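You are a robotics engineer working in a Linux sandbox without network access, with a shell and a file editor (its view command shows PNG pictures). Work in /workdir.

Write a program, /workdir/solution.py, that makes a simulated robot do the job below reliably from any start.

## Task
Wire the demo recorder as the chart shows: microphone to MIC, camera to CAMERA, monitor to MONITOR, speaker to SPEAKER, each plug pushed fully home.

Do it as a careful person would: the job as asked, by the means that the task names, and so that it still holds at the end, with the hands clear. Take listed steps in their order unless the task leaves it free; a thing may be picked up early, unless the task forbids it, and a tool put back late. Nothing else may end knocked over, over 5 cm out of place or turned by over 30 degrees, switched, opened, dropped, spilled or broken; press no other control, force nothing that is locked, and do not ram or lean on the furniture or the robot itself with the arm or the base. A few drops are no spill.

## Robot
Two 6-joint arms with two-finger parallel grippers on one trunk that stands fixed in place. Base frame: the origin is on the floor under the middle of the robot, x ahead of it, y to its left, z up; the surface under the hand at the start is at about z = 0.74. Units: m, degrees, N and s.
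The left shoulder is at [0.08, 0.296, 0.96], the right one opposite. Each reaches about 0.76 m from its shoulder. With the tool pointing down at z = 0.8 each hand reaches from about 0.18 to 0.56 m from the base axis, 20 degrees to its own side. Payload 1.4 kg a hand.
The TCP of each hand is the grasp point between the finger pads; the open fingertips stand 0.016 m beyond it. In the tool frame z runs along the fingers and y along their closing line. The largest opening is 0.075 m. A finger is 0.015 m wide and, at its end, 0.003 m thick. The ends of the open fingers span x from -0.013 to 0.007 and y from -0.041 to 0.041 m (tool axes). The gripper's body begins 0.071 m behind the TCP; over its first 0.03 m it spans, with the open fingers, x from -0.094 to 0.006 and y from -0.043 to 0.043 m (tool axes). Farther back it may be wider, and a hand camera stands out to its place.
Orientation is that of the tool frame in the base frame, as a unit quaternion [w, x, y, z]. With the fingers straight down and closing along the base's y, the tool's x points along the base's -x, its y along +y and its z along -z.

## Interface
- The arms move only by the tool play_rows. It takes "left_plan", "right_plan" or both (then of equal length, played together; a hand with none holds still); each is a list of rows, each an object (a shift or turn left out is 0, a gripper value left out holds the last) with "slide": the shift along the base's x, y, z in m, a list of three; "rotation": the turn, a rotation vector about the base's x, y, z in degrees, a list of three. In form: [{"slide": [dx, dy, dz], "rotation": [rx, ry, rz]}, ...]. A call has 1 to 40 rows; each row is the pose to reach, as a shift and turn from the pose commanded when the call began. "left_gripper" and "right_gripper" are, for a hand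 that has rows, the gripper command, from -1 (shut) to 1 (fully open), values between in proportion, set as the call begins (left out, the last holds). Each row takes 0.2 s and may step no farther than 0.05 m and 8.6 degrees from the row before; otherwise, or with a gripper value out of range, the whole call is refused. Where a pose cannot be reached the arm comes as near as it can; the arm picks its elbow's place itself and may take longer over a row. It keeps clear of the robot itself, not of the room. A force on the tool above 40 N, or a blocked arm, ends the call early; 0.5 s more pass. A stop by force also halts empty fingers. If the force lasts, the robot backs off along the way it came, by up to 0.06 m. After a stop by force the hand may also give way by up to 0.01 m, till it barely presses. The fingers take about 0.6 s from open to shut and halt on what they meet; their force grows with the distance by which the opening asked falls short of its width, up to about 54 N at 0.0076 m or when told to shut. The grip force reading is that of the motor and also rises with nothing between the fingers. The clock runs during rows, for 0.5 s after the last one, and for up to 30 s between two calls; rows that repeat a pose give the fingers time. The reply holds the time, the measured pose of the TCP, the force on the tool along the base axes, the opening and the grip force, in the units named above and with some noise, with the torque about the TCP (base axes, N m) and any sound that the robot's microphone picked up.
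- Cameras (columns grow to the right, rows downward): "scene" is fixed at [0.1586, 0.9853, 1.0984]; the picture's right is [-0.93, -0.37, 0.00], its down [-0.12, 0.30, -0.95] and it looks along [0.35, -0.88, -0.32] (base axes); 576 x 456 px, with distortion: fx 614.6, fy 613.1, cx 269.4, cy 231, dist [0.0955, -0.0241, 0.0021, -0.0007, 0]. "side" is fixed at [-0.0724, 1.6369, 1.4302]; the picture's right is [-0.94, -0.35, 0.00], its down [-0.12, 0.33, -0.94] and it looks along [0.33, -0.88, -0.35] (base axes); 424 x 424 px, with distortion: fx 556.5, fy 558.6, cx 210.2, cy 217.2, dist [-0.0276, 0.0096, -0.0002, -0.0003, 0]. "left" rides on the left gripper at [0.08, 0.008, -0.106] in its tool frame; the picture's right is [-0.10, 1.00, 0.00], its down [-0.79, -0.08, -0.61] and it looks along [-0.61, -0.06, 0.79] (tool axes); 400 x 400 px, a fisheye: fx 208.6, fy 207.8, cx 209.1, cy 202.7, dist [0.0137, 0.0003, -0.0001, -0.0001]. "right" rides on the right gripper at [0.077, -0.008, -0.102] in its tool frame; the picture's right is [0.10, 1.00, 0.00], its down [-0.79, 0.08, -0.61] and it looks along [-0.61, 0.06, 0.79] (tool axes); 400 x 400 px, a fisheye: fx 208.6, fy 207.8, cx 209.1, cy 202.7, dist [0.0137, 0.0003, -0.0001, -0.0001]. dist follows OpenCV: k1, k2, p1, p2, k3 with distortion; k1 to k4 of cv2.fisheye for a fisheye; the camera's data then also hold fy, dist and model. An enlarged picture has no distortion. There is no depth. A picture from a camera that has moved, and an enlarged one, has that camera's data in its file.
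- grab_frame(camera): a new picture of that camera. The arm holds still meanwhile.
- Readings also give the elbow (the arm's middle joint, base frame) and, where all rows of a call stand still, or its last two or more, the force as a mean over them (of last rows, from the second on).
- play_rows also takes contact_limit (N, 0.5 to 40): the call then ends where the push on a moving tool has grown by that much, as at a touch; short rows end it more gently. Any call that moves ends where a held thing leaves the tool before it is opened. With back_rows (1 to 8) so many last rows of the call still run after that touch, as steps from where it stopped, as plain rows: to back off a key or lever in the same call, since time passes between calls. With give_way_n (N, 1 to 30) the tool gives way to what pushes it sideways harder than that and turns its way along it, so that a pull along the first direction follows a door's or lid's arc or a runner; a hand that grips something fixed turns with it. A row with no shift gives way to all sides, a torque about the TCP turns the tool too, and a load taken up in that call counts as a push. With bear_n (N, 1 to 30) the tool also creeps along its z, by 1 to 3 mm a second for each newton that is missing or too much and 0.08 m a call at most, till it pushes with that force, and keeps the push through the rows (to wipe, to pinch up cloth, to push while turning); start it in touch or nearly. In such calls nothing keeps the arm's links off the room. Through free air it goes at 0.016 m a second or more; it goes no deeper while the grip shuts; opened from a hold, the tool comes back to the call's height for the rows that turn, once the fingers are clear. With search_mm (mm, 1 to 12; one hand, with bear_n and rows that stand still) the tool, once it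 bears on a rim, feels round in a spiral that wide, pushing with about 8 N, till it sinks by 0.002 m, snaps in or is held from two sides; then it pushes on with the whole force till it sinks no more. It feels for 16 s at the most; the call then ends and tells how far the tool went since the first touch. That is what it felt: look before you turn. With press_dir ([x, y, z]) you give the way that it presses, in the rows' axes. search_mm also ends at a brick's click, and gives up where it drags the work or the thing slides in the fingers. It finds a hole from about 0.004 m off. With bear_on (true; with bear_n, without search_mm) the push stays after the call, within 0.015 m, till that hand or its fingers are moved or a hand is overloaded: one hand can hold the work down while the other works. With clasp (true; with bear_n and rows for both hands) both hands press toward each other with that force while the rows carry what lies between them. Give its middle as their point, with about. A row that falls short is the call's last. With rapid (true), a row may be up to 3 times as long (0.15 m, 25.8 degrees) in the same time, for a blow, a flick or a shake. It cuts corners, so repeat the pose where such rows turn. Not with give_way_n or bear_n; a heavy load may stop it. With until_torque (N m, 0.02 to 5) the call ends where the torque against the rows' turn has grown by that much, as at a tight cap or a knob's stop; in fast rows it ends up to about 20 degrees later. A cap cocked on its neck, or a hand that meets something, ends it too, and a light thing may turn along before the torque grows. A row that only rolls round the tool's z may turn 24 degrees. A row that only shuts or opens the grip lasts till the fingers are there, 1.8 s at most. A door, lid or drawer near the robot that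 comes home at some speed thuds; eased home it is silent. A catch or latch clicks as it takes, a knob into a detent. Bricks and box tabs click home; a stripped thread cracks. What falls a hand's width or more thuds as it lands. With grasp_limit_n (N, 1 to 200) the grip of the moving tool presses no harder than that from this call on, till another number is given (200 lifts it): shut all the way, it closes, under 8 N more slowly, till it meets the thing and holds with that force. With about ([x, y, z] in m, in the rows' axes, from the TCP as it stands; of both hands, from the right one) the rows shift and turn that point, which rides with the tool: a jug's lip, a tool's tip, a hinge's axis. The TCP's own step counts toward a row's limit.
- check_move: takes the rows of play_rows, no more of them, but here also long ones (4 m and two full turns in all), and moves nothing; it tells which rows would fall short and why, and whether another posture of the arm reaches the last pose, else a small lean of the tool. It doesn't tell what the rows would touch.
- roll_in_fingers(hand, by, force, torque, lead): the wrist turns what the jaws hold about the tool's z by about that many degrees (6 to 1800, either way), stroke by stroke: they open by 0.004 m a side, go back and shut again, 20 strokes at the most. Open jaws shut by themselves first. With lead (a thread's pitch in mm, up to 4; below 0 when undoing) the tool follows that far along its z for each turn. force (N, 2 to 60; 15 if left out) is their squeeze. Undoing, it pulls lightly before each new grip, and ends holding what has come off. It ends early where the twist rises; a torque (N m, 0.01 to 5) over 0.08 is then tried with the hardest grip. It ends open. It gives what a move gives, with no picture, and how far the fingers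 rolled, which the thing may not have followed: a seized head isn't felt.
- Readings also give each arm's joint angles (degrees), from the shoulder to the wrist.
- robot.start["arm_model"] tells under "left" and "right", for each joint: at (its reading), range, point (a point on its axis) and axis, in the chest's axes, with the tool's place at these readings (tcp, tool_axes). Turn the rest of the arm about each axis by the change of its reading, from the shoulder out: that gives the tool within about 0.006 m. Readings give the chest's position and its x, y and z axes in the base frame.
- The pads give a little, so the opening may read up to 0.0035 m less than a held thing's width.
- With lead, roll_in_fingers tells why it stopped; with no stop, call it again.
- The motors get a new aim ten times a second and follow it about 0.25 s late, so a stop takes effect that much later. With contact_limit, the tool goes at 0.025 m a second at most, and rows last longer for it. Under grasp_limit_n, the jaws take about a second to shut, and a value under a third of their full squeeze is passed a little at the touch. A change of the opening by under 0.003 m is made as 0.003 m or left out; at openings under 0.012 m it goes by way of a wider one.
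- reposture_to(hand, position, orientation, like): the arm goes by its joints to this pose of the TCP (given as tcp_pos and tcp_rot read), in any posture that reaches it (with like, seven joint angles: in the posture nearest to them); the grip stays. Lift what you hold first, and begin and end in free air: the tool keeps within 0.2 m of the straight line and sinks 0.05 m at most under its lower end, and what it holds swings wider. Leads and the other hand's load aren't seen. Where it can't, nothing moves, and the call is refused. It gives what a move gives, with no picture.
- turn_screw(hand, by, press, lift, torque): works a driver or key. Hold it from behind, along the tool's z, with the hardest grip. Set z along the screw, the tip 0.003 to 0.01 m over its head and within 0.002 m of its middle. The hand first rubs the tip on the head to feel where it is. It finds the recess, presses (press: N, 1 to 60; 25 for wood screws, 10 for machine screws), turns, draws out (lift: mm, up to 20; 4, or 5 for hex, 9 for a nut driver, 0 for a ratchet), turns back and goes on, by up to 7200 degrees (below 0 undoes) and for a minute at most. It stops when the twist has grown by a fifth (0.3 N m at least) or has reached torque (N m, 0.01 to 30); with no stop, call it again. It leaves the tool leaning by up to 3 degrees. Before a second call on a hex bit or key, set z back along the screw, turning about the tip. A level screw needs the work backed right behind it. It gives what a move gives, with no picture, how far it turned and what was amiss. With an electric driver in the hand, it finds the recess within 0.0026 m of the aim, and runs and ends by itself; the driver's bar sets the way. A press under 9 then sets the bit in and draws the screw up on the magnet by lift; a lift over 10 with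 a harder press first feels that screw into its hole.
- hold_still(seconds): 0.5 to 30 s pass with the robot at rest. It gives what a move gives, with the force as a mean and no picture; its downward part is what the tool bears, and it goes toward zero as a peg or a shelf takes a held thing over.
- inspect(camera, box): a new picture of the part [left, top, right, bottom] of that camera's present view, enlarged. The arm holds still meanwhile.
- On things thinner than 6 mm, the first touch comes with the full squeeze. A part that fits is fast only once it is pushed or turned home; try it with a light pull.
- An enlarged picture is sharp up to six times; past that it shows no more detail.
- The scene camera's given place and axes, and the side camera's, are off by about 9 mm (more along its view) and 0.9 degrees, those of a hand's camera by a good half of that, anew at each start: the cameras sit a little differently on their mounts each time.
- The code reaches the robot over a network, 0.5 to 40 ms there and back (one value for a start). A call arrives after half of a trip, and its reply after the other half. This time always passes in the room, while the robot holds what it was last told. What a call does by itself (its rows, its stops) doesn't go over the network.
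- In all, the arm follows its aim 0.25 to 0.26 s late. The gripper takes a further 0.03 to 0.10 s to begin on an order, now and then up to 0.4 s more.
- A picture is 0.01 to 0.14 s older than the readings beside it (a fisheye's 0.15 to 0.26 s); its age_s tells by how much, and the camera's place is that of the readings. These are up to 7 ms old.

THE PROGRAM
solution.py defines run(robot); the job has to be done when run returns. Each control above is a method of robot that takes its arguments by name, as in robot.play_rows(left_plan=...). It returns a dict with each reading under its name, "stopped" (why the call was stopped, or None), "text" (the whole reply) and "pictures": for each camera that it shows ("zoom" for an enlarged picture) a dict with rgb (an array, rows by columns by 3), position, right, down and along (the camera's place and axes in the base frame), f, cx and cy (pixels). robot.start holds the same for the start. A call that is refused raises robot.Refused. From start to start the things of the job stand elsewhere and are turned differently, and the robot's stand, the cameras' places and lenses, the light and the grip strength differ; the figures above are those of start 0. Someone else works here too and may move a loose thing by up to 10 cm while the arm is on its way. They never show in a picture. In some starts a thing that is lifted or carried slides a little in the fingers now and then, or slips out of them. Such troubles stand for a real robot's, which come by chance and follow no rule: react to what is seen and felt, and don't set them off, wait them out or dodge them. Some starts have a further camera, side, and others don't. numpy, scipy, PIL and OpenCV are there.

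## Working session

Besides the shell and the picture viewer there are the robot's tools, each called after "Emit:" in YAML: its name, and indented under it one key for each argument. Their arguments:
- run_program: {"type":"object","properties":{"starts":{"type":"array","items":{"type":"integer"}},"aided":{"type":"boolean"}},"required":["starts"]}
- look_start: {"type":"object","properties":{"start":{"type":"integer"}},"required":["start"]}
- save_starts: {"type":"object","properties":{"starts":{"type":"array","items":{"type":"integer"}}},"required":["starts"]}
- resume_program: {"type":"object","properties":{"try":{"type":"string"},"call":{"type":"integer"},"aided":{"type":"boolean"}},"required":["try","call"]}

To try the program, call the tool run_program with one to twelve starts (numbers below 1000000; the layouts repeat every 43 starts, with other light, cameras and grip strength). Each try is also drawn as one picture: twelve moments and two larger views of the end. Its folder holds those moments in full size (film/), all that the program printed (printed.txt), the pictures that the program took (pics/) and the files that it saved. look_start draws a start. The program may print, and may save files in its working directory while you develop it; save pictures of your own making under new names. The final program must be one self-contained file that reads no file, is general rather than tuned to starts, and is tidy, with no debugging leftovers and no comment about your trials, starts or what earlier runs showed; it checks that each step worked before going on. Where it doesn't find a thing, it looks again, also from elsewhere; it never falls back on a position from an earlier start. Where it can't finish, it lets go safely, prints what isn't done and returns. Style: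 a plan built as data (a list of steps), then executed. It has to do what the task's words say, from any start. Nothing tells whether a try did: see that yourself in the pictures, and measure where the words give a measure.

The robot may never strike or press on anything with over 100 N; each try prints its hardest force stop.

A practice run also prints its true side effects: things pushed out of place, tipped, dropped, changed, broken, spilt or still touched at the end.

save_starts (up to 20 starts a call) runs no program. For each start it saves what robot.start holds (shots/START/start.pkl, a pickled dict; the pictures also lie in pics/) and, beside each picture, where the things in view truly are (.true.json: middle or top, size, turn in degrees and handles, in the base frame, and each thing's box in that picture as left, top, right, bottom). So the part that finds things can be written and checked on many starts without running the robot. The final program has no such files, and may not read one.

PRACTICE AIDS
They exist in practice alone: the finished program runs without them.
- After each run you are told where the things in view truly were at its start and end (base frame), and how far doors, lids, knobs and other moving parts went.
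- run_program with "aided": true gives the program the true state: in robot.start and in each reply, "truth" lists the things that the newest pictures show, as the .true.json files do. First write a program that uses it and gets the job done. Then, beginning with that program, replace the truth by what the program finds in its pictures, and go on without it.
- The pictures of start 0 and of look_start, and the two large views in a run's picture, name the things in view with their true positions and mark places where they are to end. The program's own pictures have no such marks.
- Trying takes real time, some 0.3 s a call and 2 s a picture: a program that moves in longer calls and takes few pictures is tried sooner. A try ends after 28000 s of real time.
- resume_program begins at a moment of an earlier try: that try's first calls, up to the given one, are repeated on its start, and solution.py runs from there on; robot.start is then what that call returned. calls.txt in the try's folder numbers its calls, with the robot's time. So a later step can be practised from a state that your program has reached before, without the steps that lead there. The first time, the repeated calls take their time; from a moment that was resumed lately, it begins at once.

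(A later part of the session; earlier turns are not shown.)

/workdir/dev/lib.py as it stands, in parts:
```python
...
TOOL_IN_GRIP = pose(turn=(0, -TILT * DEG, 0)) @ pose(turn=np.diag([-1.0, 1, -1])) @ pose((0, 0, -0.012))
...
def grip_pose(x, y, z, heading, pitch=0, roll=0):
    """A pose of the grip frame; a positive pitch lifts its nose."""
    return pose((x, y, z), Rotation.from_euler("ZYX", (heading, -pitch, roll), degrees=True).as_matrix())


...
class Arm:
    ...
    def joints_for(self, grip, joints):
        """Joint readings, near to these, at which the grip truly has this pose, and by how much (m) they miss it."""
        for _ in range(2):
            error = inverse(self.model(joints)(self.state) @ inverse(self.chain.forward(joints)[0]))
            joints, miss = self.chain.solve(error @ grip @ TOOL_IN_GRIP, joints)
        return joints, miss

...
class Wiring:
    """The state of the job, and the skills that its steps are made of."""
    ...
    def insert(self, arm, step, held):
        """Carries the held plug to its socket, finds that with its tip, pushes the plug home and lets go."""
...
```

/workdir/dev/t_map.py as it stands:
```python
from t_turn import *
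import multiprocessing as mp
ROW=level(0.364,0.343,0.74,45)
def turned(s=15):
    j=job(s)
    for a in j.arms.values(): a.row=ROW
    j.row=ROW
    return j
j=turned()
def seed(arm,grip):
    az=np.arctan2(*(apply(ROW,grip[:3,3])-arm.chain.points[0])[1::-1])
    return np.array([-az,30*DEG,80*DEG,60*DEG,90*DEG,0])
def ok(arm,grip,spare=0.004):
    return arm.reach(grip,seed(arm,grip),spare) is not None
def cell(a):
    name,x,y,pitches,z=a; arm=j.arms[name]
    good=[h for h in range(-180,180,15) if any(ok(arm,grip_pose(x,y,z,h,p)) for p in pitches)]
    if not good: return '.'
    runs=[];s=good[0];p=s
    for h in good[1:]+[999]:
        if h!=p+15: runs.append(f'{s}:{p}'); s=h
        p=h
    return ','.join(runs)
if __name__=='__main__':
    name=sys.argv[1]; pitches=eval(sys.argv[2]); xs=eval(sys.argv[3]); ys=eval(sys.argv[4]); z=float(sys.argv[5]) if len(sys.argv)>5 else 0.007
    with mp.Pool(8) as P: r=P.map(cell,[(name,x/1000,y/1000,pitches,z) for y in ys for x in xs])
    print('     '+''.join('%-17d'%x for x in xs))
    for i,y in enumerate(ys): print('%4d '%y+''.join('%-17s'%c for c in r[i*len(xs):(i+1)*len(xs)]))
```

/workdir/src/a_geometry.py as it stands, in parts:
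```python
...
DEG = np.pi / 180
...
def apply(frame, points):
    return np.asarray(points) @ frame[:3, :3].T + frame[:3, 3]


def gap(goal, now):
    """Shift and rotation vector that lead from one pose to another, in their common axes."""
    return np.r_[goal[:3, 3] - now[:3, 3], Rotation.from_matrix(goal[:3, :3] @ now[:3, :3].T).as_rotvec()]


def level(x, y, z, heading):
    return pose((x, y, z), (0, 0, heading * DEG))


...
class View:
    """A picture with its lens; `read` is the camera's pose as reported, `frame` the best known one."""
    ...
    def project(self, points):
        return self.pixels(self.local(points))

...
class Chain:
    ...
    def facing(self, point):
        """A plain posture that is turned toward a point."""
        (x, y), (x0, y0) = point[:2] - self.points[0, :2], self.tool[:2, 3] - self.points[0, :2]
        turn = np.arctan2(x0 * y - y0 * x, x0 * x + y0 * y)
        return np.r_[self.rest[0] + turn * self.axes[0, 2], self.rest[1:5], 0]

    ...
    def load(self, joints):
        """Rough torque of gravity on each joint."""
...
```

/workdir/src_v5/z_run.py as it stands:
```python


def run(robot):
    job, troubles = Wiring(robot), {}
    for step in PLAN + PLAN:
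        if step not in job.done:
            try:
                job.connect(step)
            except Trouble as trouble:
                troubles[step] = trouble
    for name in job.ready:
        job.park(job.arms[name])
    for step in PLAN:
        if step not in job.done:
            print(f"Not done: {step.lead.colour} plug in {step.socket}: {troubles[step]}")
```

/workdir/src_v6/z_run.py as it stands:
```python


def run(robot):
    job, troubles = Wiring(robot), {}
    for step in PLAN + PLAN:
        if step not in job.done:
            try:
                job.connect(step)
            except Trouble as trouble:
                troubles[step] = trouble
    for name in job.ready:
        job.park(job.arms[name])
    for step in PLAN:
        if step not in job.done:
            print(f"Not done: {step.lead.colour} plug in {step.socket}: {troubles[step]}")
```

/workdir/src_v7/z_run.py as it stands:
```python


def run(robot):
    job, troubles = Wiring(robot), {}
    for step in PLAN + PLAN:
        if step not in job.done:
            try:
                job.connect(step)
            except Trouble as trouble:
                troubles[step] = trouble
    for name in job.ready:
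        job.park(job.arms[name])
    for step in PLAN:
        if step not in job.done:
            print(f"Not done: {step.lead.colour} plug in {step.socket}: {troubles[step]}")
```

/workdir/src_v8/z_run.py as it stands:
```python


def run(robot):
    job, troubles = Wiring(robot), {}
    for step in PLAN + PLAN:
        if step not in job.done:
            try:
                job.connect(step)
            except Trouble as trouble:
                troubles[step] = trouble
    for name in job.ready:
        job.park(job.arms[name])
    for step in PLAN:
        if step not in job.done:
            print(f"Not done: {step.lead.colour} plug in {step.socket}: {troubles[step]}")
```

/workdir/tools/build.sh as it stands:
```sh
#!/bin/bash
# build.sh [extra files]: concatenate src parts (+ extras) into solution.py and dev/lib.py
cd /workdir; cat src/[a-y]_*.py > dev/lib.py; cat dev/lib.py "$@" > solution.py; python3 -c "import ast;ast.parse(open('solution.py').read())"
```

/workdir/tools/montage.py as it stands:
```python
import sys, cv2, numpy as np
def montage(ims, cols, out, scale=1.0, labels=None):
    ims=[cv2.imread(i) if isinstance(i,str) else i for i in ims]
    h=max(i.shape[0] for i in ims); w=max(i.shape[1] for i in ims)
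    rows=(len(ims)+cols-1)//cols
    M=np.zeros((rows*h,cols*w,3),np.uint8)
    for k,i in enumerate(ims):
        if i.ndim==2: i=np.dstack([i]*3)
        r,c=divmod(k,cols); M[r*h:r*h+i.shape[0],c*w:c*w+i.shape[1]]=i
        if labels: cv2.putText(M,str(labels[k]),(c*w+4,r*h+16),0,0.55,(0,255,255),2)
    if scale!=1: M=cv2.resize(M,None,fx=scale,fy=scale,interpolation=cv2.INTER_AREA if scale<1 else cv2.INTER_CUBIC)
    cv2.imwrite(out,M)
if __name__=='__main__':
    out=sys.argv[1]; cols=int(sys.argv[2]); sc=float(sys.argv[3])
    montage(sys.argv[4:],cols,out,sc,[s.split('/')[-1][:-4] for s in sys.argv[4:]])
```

```bash
cd /workdir && cat > dev/e8.py <<'E'

import re, pickle
def run(robot):
    job = Wiring(robot); arm = job.arms['left']; row = level(0.364, 0.343, 0.74, 45)
    now = arm.tool_read; out = []
    def probe(poses, tag):
        rows = [gap(row @ p @ TOOL_IN_GRIP, now) for p in poses]
        try: r = robot.check_move(left_plan=[{"slide": q[:3].tolist(), "rotation": (q[3:] / DEG).tolist()} for q in rows])
        except robot.Refused as e: out.append((tag, poses, 'refused %s' % e)); return
        out.append((tag, poses, ' | '.join(l for l in r['text'].split('\n') if not l.startswith(('clock', 'left_', 'right_', 'chest')))))
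    for h, zs, ts in ((0, (0.007, 0.04, 0.09), (-10, 0, 10, 15, 20, 32)), (-40, (0.007,), (-10, 0, 15, 32)), (45, (0.007,), (0, 15, 32)), (-90, (0.007,), (0, 15, 32)), (110, (0.007,), (0, 15))):
        for z in zs:
            for t in ts:
                for y in (0.05, 0.084, 0.125, 0.166, 0.206, 0.23, 0.255, 0.28, 0.31, 0.35):
                    xs = np.arange(0.012, -0.14, -0.004)
                    probe([grip_pose(0.03, y, 0.16, h, t - 32)] + [grip_pose(x, y, z, h, t - 32) for x in xs], (h, z, t, y))
    pickle.dump((out, arm.camera), open('probe.pkl', 'wb'))
E
tools/build.sh dev/e8.py
```

```text
(no output)
```

Emit:
run_program:
  starts: [15]

```text
start 15: the program ran to its end; ended at 9 s after 300 calls; force stops 0; side effects: none; picture: runs/039_start15/film.png
truly, at the start (base frame, m): red microphone lead middle [0.147, 0.609, 0.744]; red microphone plug middle [0.068, 0.486, 0.747], turned 137.0 degrees; red microphone plug middle [0.263, 0.698, 0.747], turned -43.0 degrees; grey video lead middle [0.064, 0.653, 0.743]; grey video plug middle [0.001, 0.533, 0.746], turned 142.0 degrees; grey video plug middle [0.167, 0.742, 0.746], turned -38.0 degrees; black video lead middle [0.69, 0.042, 0.744]; black video plug middle [0.593, -0.054, 0.746], turned 145.0 degrees; black video plug middle [0.745, 0.166, 0.746], turned -34.0 degrees; green speaker lead middle [0.739, 0.164, 0.743]; green speaker plug middle [0.661, 0.05, 0.746], turned 156.0 degrees; green speaker plug middle [0.771, 0.299, 0.746], turned -24.0 degrees
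truly, at the end (base frame, m): red microphone lead middle [0.147, 0.609, 0.744]; red microphone plug middle [0.068, 0.486, 0.747], turned 137.0 degrees; red microphone plug middle [0.263, 0.698, 0.747], turned -43.0 degrees; grey video lead middle [0.064, 0.653, 0.743]; grey video plug middle [0.001, 0.533, 0.746], turned 142.0 degrees; grey video plug middle [0.167, 0.742, 0.746], turned -38.0 degrees; black video lead middle [0.69, 0.042, 0.744]; black video plug middle [0.593, -0.054, 0.746], turned 145.0 degrees; black video plug middle [0.745, 0.166, 0.746], turned -34.0 degrees; green speaker lead middle [0.739, 0.164, 0.743]; green speaker plug middle [0.661, 0.05, 0.746], turned 156.0 degrees; green speaker plug middle [0.771, 0.299, 0.746], turned -24.0 degrees
```

```bash
cd /workdir; tools/build.sh src/z_run.py dev/trace.py; cd dev; cat > t_p.py <<'E'
from t_map import *
import re
out,cam=pickle.load(open('/workdir/runs/039_start15/probe.pkl','rb'))
def parse(text):
    m=re.search(r'fall short: rows? ([\d, ]+)',text)
    if not m: return [] ,''
    why=re.search(r'\(row \d+: ([^;]*)',text)
    return [int(x) for x in re.findall(r'\d+',m.group(1))], why.group(1) if why else ''
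if __name__=='__main__':
  import collections
  print(collections.Counter(parse(t)[1] or t[:40] for _,_,t in out))
  arm=j.arms['left']; rows=collections.OrderedDict()
  for tag,poses,text in out:
    bad,why=parse(text)
    b=[k for k in bad if k>1]
    mine=next((k+1 for k,p in enumerate(poses) if k and not ok(arm,p,0)),None)
    f=lambda k:'  --' if not k else '%4d'%round(poses[k-1][0,3]*1000)
    rows.setdefault(tag[:3],[]).append(f(b[0] if b else None)+('b' if 'body' in why else ' ' if not why else '?')+'/'+f(mine))
  print(' '*16+''.join('%-11d'%y for y in (50,84,125,166,206,230,255,280,310,350)))
  for k,v in rows.items(): print('%4d %.3f %3d '%k,' '.join(v))
E
OMP_NUM_THREADS=1 python3 t_p.py
```

```text
Counter({"the arm would meet the robot's body": 247, 'every row is in reach': 41, 'joint 6 at its end (1 is at the shoulder)': 12})
                50         84         125        166        206        230        255        280        310        350        
   0 0.007 -10    -- /  --   -- /-140 -104b/-100  -84b/ -56  -92b/ -40  -92b/ -44  -84b/ -68 -100b/ -92 -128b/-124   -- /  --
   0 0.007   0    -- /  -- -136b/-120  -96b/ -76  -76b/ -36  -76b/ -12  -68b/ -36  -76b/ -60  -88b/ -84 -116b/-116   -- /  --
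   0 0.007  10  -104b/-108  -68b/ -72  -28b/ -32   12b/   8   12b/  12   12b/  12  -12b/ -16  -36b/ -40  -68b/ -68 -108b/-112
   0 0.007  15   -88b/ -96  -52b/ -60  -12b/ -20   12b/  12   12b/  12   12b/  12    0b/   0  -24b/ -28  -52b/ -56  -92b/ -96
   0 0.007  20   -76b/ -84  -44b/ -52   -4b/ -12   12b/  12   12b/  12   12b/  12   12b/   8  -16b/ -20  -44b/ -48  -84b/ -88
   0 0.007  32   -60b/ -72  -28b/ -36   12b/   4   12b/  12   12b/  12   12b/  12   12b/  12    0b/  -4  -28b/ -36  -68b/ -76
   0 0.040 -10    -- /  --   -- /-140 -104b/-100  -80b/ -56  -92b/ -40  -92b/ -44  -84b/ -68 -100b/ -92 -128b/-120   -- /  --
   0 0.040   0    -- /  -- -136b/-140  -96b/ -96  -76b/ -56  -80b/ -40  -88b/ -44  -76b/ -64  -88b/ -92 -116b/-120   -- /  --
   0 0.040  10    -- /  -- -124b/-136  -84b/ -80  -64b/ -56  -64b/ -36  -64b/ -44  -64b/ -64  -76b/ -88 -104b/-120   -- /  --
   0 0.040  15    -- /  -- -116b/-136  -76b/ -72  -56b/ -52  -44b/ -36  -40b/ -44  -48b/ -64  -68b/ -88 -100b/-120 -140b/  --
   0 0.040  20    -- /-120 -108b/ -84  -68b/ -44  -48b/  -4  -28b/  12  -24b/   0  -28b/ -28  -64b/ -52  -92b/ -84 -132b/-124
   0 0.040  32   -60b/ -72  -28b/ -40   12b/   4   12b/  12   12b/  12   12b/  12   12b/  12    0b/  -4  -28b/ -36  -68b/ -76
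   0 0.090 -10    -- /  --   -- /-140 -112b/-100  -76b/ -60 -108b/ -40  -88b/ -48  -84b/ -68 -108b/ -92 -140b/-124   -- /  --
   0 0.090   0    -- /  --   -- /-140 -100b/-100  -76b/ -56  -88b/ -40  -88b/ -48  -80b/ -68 -104b/ -92 -132b/-124   -- /  --
   0 0.090  10    -- /  --   -- /-140  -76b/ -80  -60b/ -56  -64b/ -40  -84b/ -44  -76b/ -68 -100b/ -92 -128b/-120   -- /  --
   0 0.090  15    -- /  --   -- /-140  -68b/ -72  -56b/ -56  -60b/ -40  -80b/ -44  -72b/ -64  -96b/ -92 -124b/-120   -- /  --
   0 0.090  20    -- /  -- -140b/-136  -68b/ -64  -52b/ -48  -56b/ -36  -76b/ -44  -68b/ -64  -92b/ -92 -124b/-120   -- /  --
   0 0.090  32    -- /  -- -128b/-136  -76b/ -52  -40b/ -36  -28b/ -36  -24b/ -40  -40b/ -64  -84b/ -88 -112b/-116   -- /  --
 -40 0.007 -10    -- /  --   -- /-140   -- /-100 -116b/ -60  -88b/ -40  -64b/ -44  -48b/ -64  -68b/ -92 -100b/-120 -140b/  --
 -40 0.007   0    -- /-128   -- / -92 -108b/ -52  -92b/ -40  -72b/ -40  -52b/ -44  -40b/ -64  -68b/ -92  -96b/-120 -136b/  --
 -40 0.007  15   -48b/ -60  -16b/ -24   12b/  12  -24b/  -8  -44b/ -36  -28b/ -44  -40b/ -64  -64b/ -92  -96b/-120 -136b/  --
 -40 0.007  32   -16b/ -28   12b/   8   12b/  12  -20b/  -4  -24b/ -36  -12b/ -44  -36b/ -64  -60b/ -88  -92b/-120 -132b/  --
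  45 0.007   0    -- /  -- -116b/-136  -72b/ -96  -36b/ -56  -72b/ -40  -96b/ -44  -96b/ -24  -84b/ -48  -96b/ -76   -- /-116
  45 0.007  15    -- /  -- -116b/-140  -72b/ -96  -32b/ -56  -44b/ -36  -28b/ -12   -4b/  12   12b/  12    4b/  -8  -36b/ -48
  45 0.007  32    -- /-136 -116b/-136  -72b/ -96  -32b/ -56  -12b/ -36  -28b/ -12   -4b/  12   12b/  12   12b/  12    0b/ -16
 -90 0.007   0    -- /  -- -136b/-132  -92b/ -92  -52b/ -56  -20b/ -40  -20b/ -44  -20b/ -64  -20b/ -92  -32b/ -88  -28?/  -8
 -90 0.007  15  -104b/-108  -80b/ -76  -76b/ -76  -32b/ -52  -20b/ -40  -20b/ -44  -20b/ -68  -24b/ -48   -8?/  12   12?/  12
 -90 0.007  32   -84b/ -84  -84b/ -68  -56b/ -92  -20b/ -48  -20b/ -40  -20b/  -8   12?/  12   12?/  12   12?/  12   12?/  12
 110 0.007   0    12?/  12   12?/  12   -8b/ -84    0b/ -56  -16b/ -40  -24b/ -44  -48b/ -64  -76b/ -92 -104b/-120   -- /  --
 110 0.007  15    12?/  12   12?/  12   12?/  12    0b/ -44  -16b/ -40  -24b/ -44  -36b/ -64  -60b/ -88  -92b/ -92 -120b/-124
```

```bash
cd /workdir && ls runs/039_start15/film | head -20; python3 - <<'E'
import sys,cv2,glob; sys.path.insert(0,'tools')
from montage import montage
a=cv2.imread('shots/39/pics/000_scene.png')[0:330,0:330]
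b=cv2.imread('shots/58/pics/000_scene.png')
c=cv2.imread('shots/10/pics/000_left.png')[0:230,0:230]
d=cv2.imread('shots/82/pics/000_scene.png')[0:330,0:330]
montage([cv2.resize(a,(660,660),interpolation=cv2.INTER_CUBIC),cv2.resize(b,(660,522)),cv2.resize(c,(660,660),interpolation=cv2.INTER_CUBIC),cv2.resize(d,(660,660),interpolation=cv2.INTER_CUBIC)],2,'out/m1.png',0.9)
E
```

```text
00_0s.png
01_0s.png
02_0s.png
03_5s.png
04_5s.png
05_5s.png
06_5s.png
07_5s.png
08_5s.png
09_9s.png
10_9s.png
11_9s.png
```

View /workdir/out/m1.png

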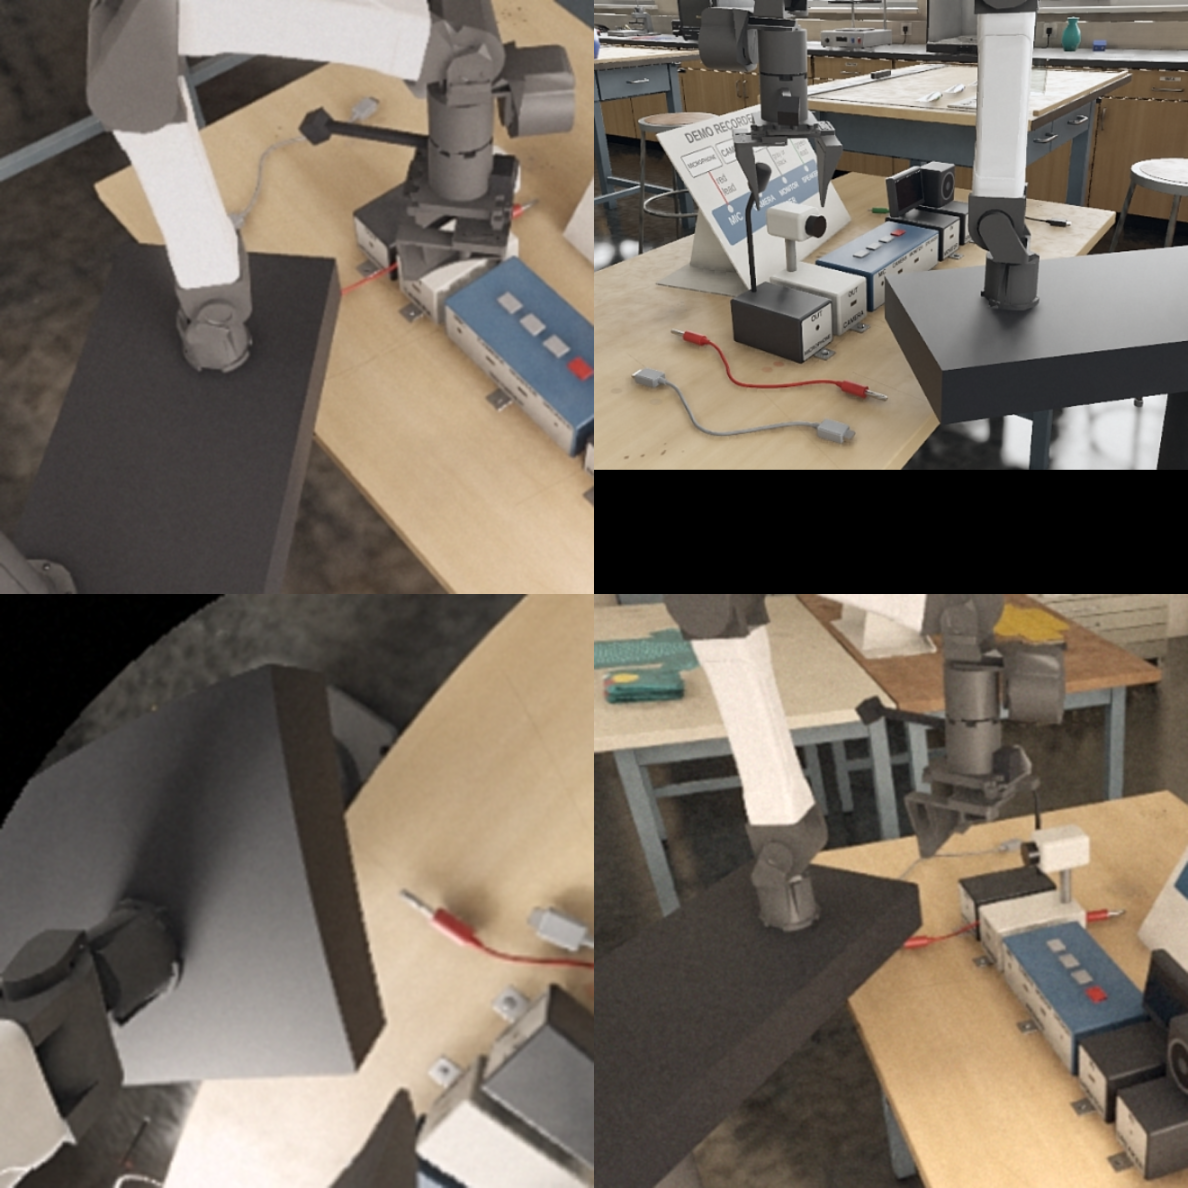

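```bash
cd /workdir/dev; cat > t_q.py <<'E'
from t_p import *
from scipy.optimize import least_squares, differential_evolution
def V(s,c): return View(pickle.load(open(f'/workdir/shots/{s}/start.pkl','rb'))['pictures'][c])
obs=[(V(58,'scene'),[(0,1,(283.2,275.5)),(0,0,(284,320)),(1,1,(337.5,358.9)),(1,0,(335.6,411))]),(V(39,'scene'),[(0,1,(186.7,143.9)),(1,1,(77.8,135.6))]),(V(82,'scene'),[(0,1,(179.4,161.1)),(0,0,(181.7,183.9))])]
def res(p):
    return np.concatenate([v.project(np.array([p[0] if not r else p[1],p[2],p[3] if t else p[4]]))-px for v,o in obs for r,t,px in o])
r=least_squares(res,[0.155,-0.1,0.425,0.83,0.77]); print('front,rear,side,top,bottom',r.x.round(3),r.fun.round(0))
print(cam.round(3))
E
OMP_NUM_THREADS=1 python3 t_q.py
```

```text
front,rear,side,top,bottom [ 0.17 -0.06  0.41  0.83  0.77] [ -5.  -6.  -6.  -7.  -4.  -2.  -4.   0.   0.   3.  -6.   5. -11.  11. -10.  13.]
[[-0.1  -0.79 -0.61  0.08]
 [ 0.99 -0.07 -0.06  0.01]
 [ 0.   -0.61  0.79 -0.1 ]
 [ 0.    0.    0.    1.  ]]
```

```bash
cd /workdir/dev; cat > t_q.py <<'E'
from t_p import *
np.set_printoptions(precision=3,suppress=True)
arm=j.arms['left']; arm.state[:]=0
# boundary poses (base frame)
B=[]
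for tag,poses,text in out:
    bad,why=parse(text)
    if bad and 'body' in why and bad[0]>2:
        p=poses[bad[0]-1].copy(); p[0,3]+=0.002
        q=arm.joints_for(p,arm.chain.facing(apply(ROW,p[:3,3])))[0]
        T=ROW@p@TOOL_IN_GRIP; c=apply(T,cam[:3,3]); B.append((tag,T,q,c))
pickle.dump(B,open('/tmp/B.pkl','wb'))
import matplotlib
E
OMP_NUM_THREADS=1 python3 t_q.py 2>&1 | tail -1; cat > t_r.py <<'E'
from k import *
B=pickle.load(open('/tmp/B.pkl','rb'))
img=np.full((900,1500,3),255,np.uint8)
for tag,T,q,c in B:
    z=c[2]; col=tuple(int(v) for v in cv2.applyColorMap(np.uint8([[np.clip((z-0.79)/0.17,0,1)*255]]),cv2.COLORMAP_JET)[0,0])
    cv2.circle(img,(int((c[0]+0.08)*2400),int((0.52-c[1])*2400)),5 if tag[0]==0 else 3,col,-1)
    r=np.hypot(c[0]-0.06,c[1]-0.3)
    if c[0]<0.165 and c[1]<0.42: cv2.circle(img,(900+int(r*3000),int((1.0-z)*4000)),5 if tag[0]==0 else 3,col,-1)
cv2.circle(img,(int(0.14*2400),int(0.22*2400)),int(0.09*2400),(0,0,0),1)
cv2.rectangle(img,(int(0.02*2400),int(0.095*2400)),(int(0.235*2400),899),(0,0,0),1)
for z in np.arange(0.8,1,0.02): cv2.putText(img,'%.2f'%z,(900,int((1-z)*4000)),0,0.5,(0,0,0))
for r in np.arange(0.04,0.2,0.02): cv2.putText(img,'%.2f'%r,(885+int(r*3000),880),0,0.5,(0,0,0))
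cv2.imwrite('/workdir/out/m1.png',img)
E
python3 t_r.py
```

```text
ModuleNotFoundError: No module named 'matplotlib'
```

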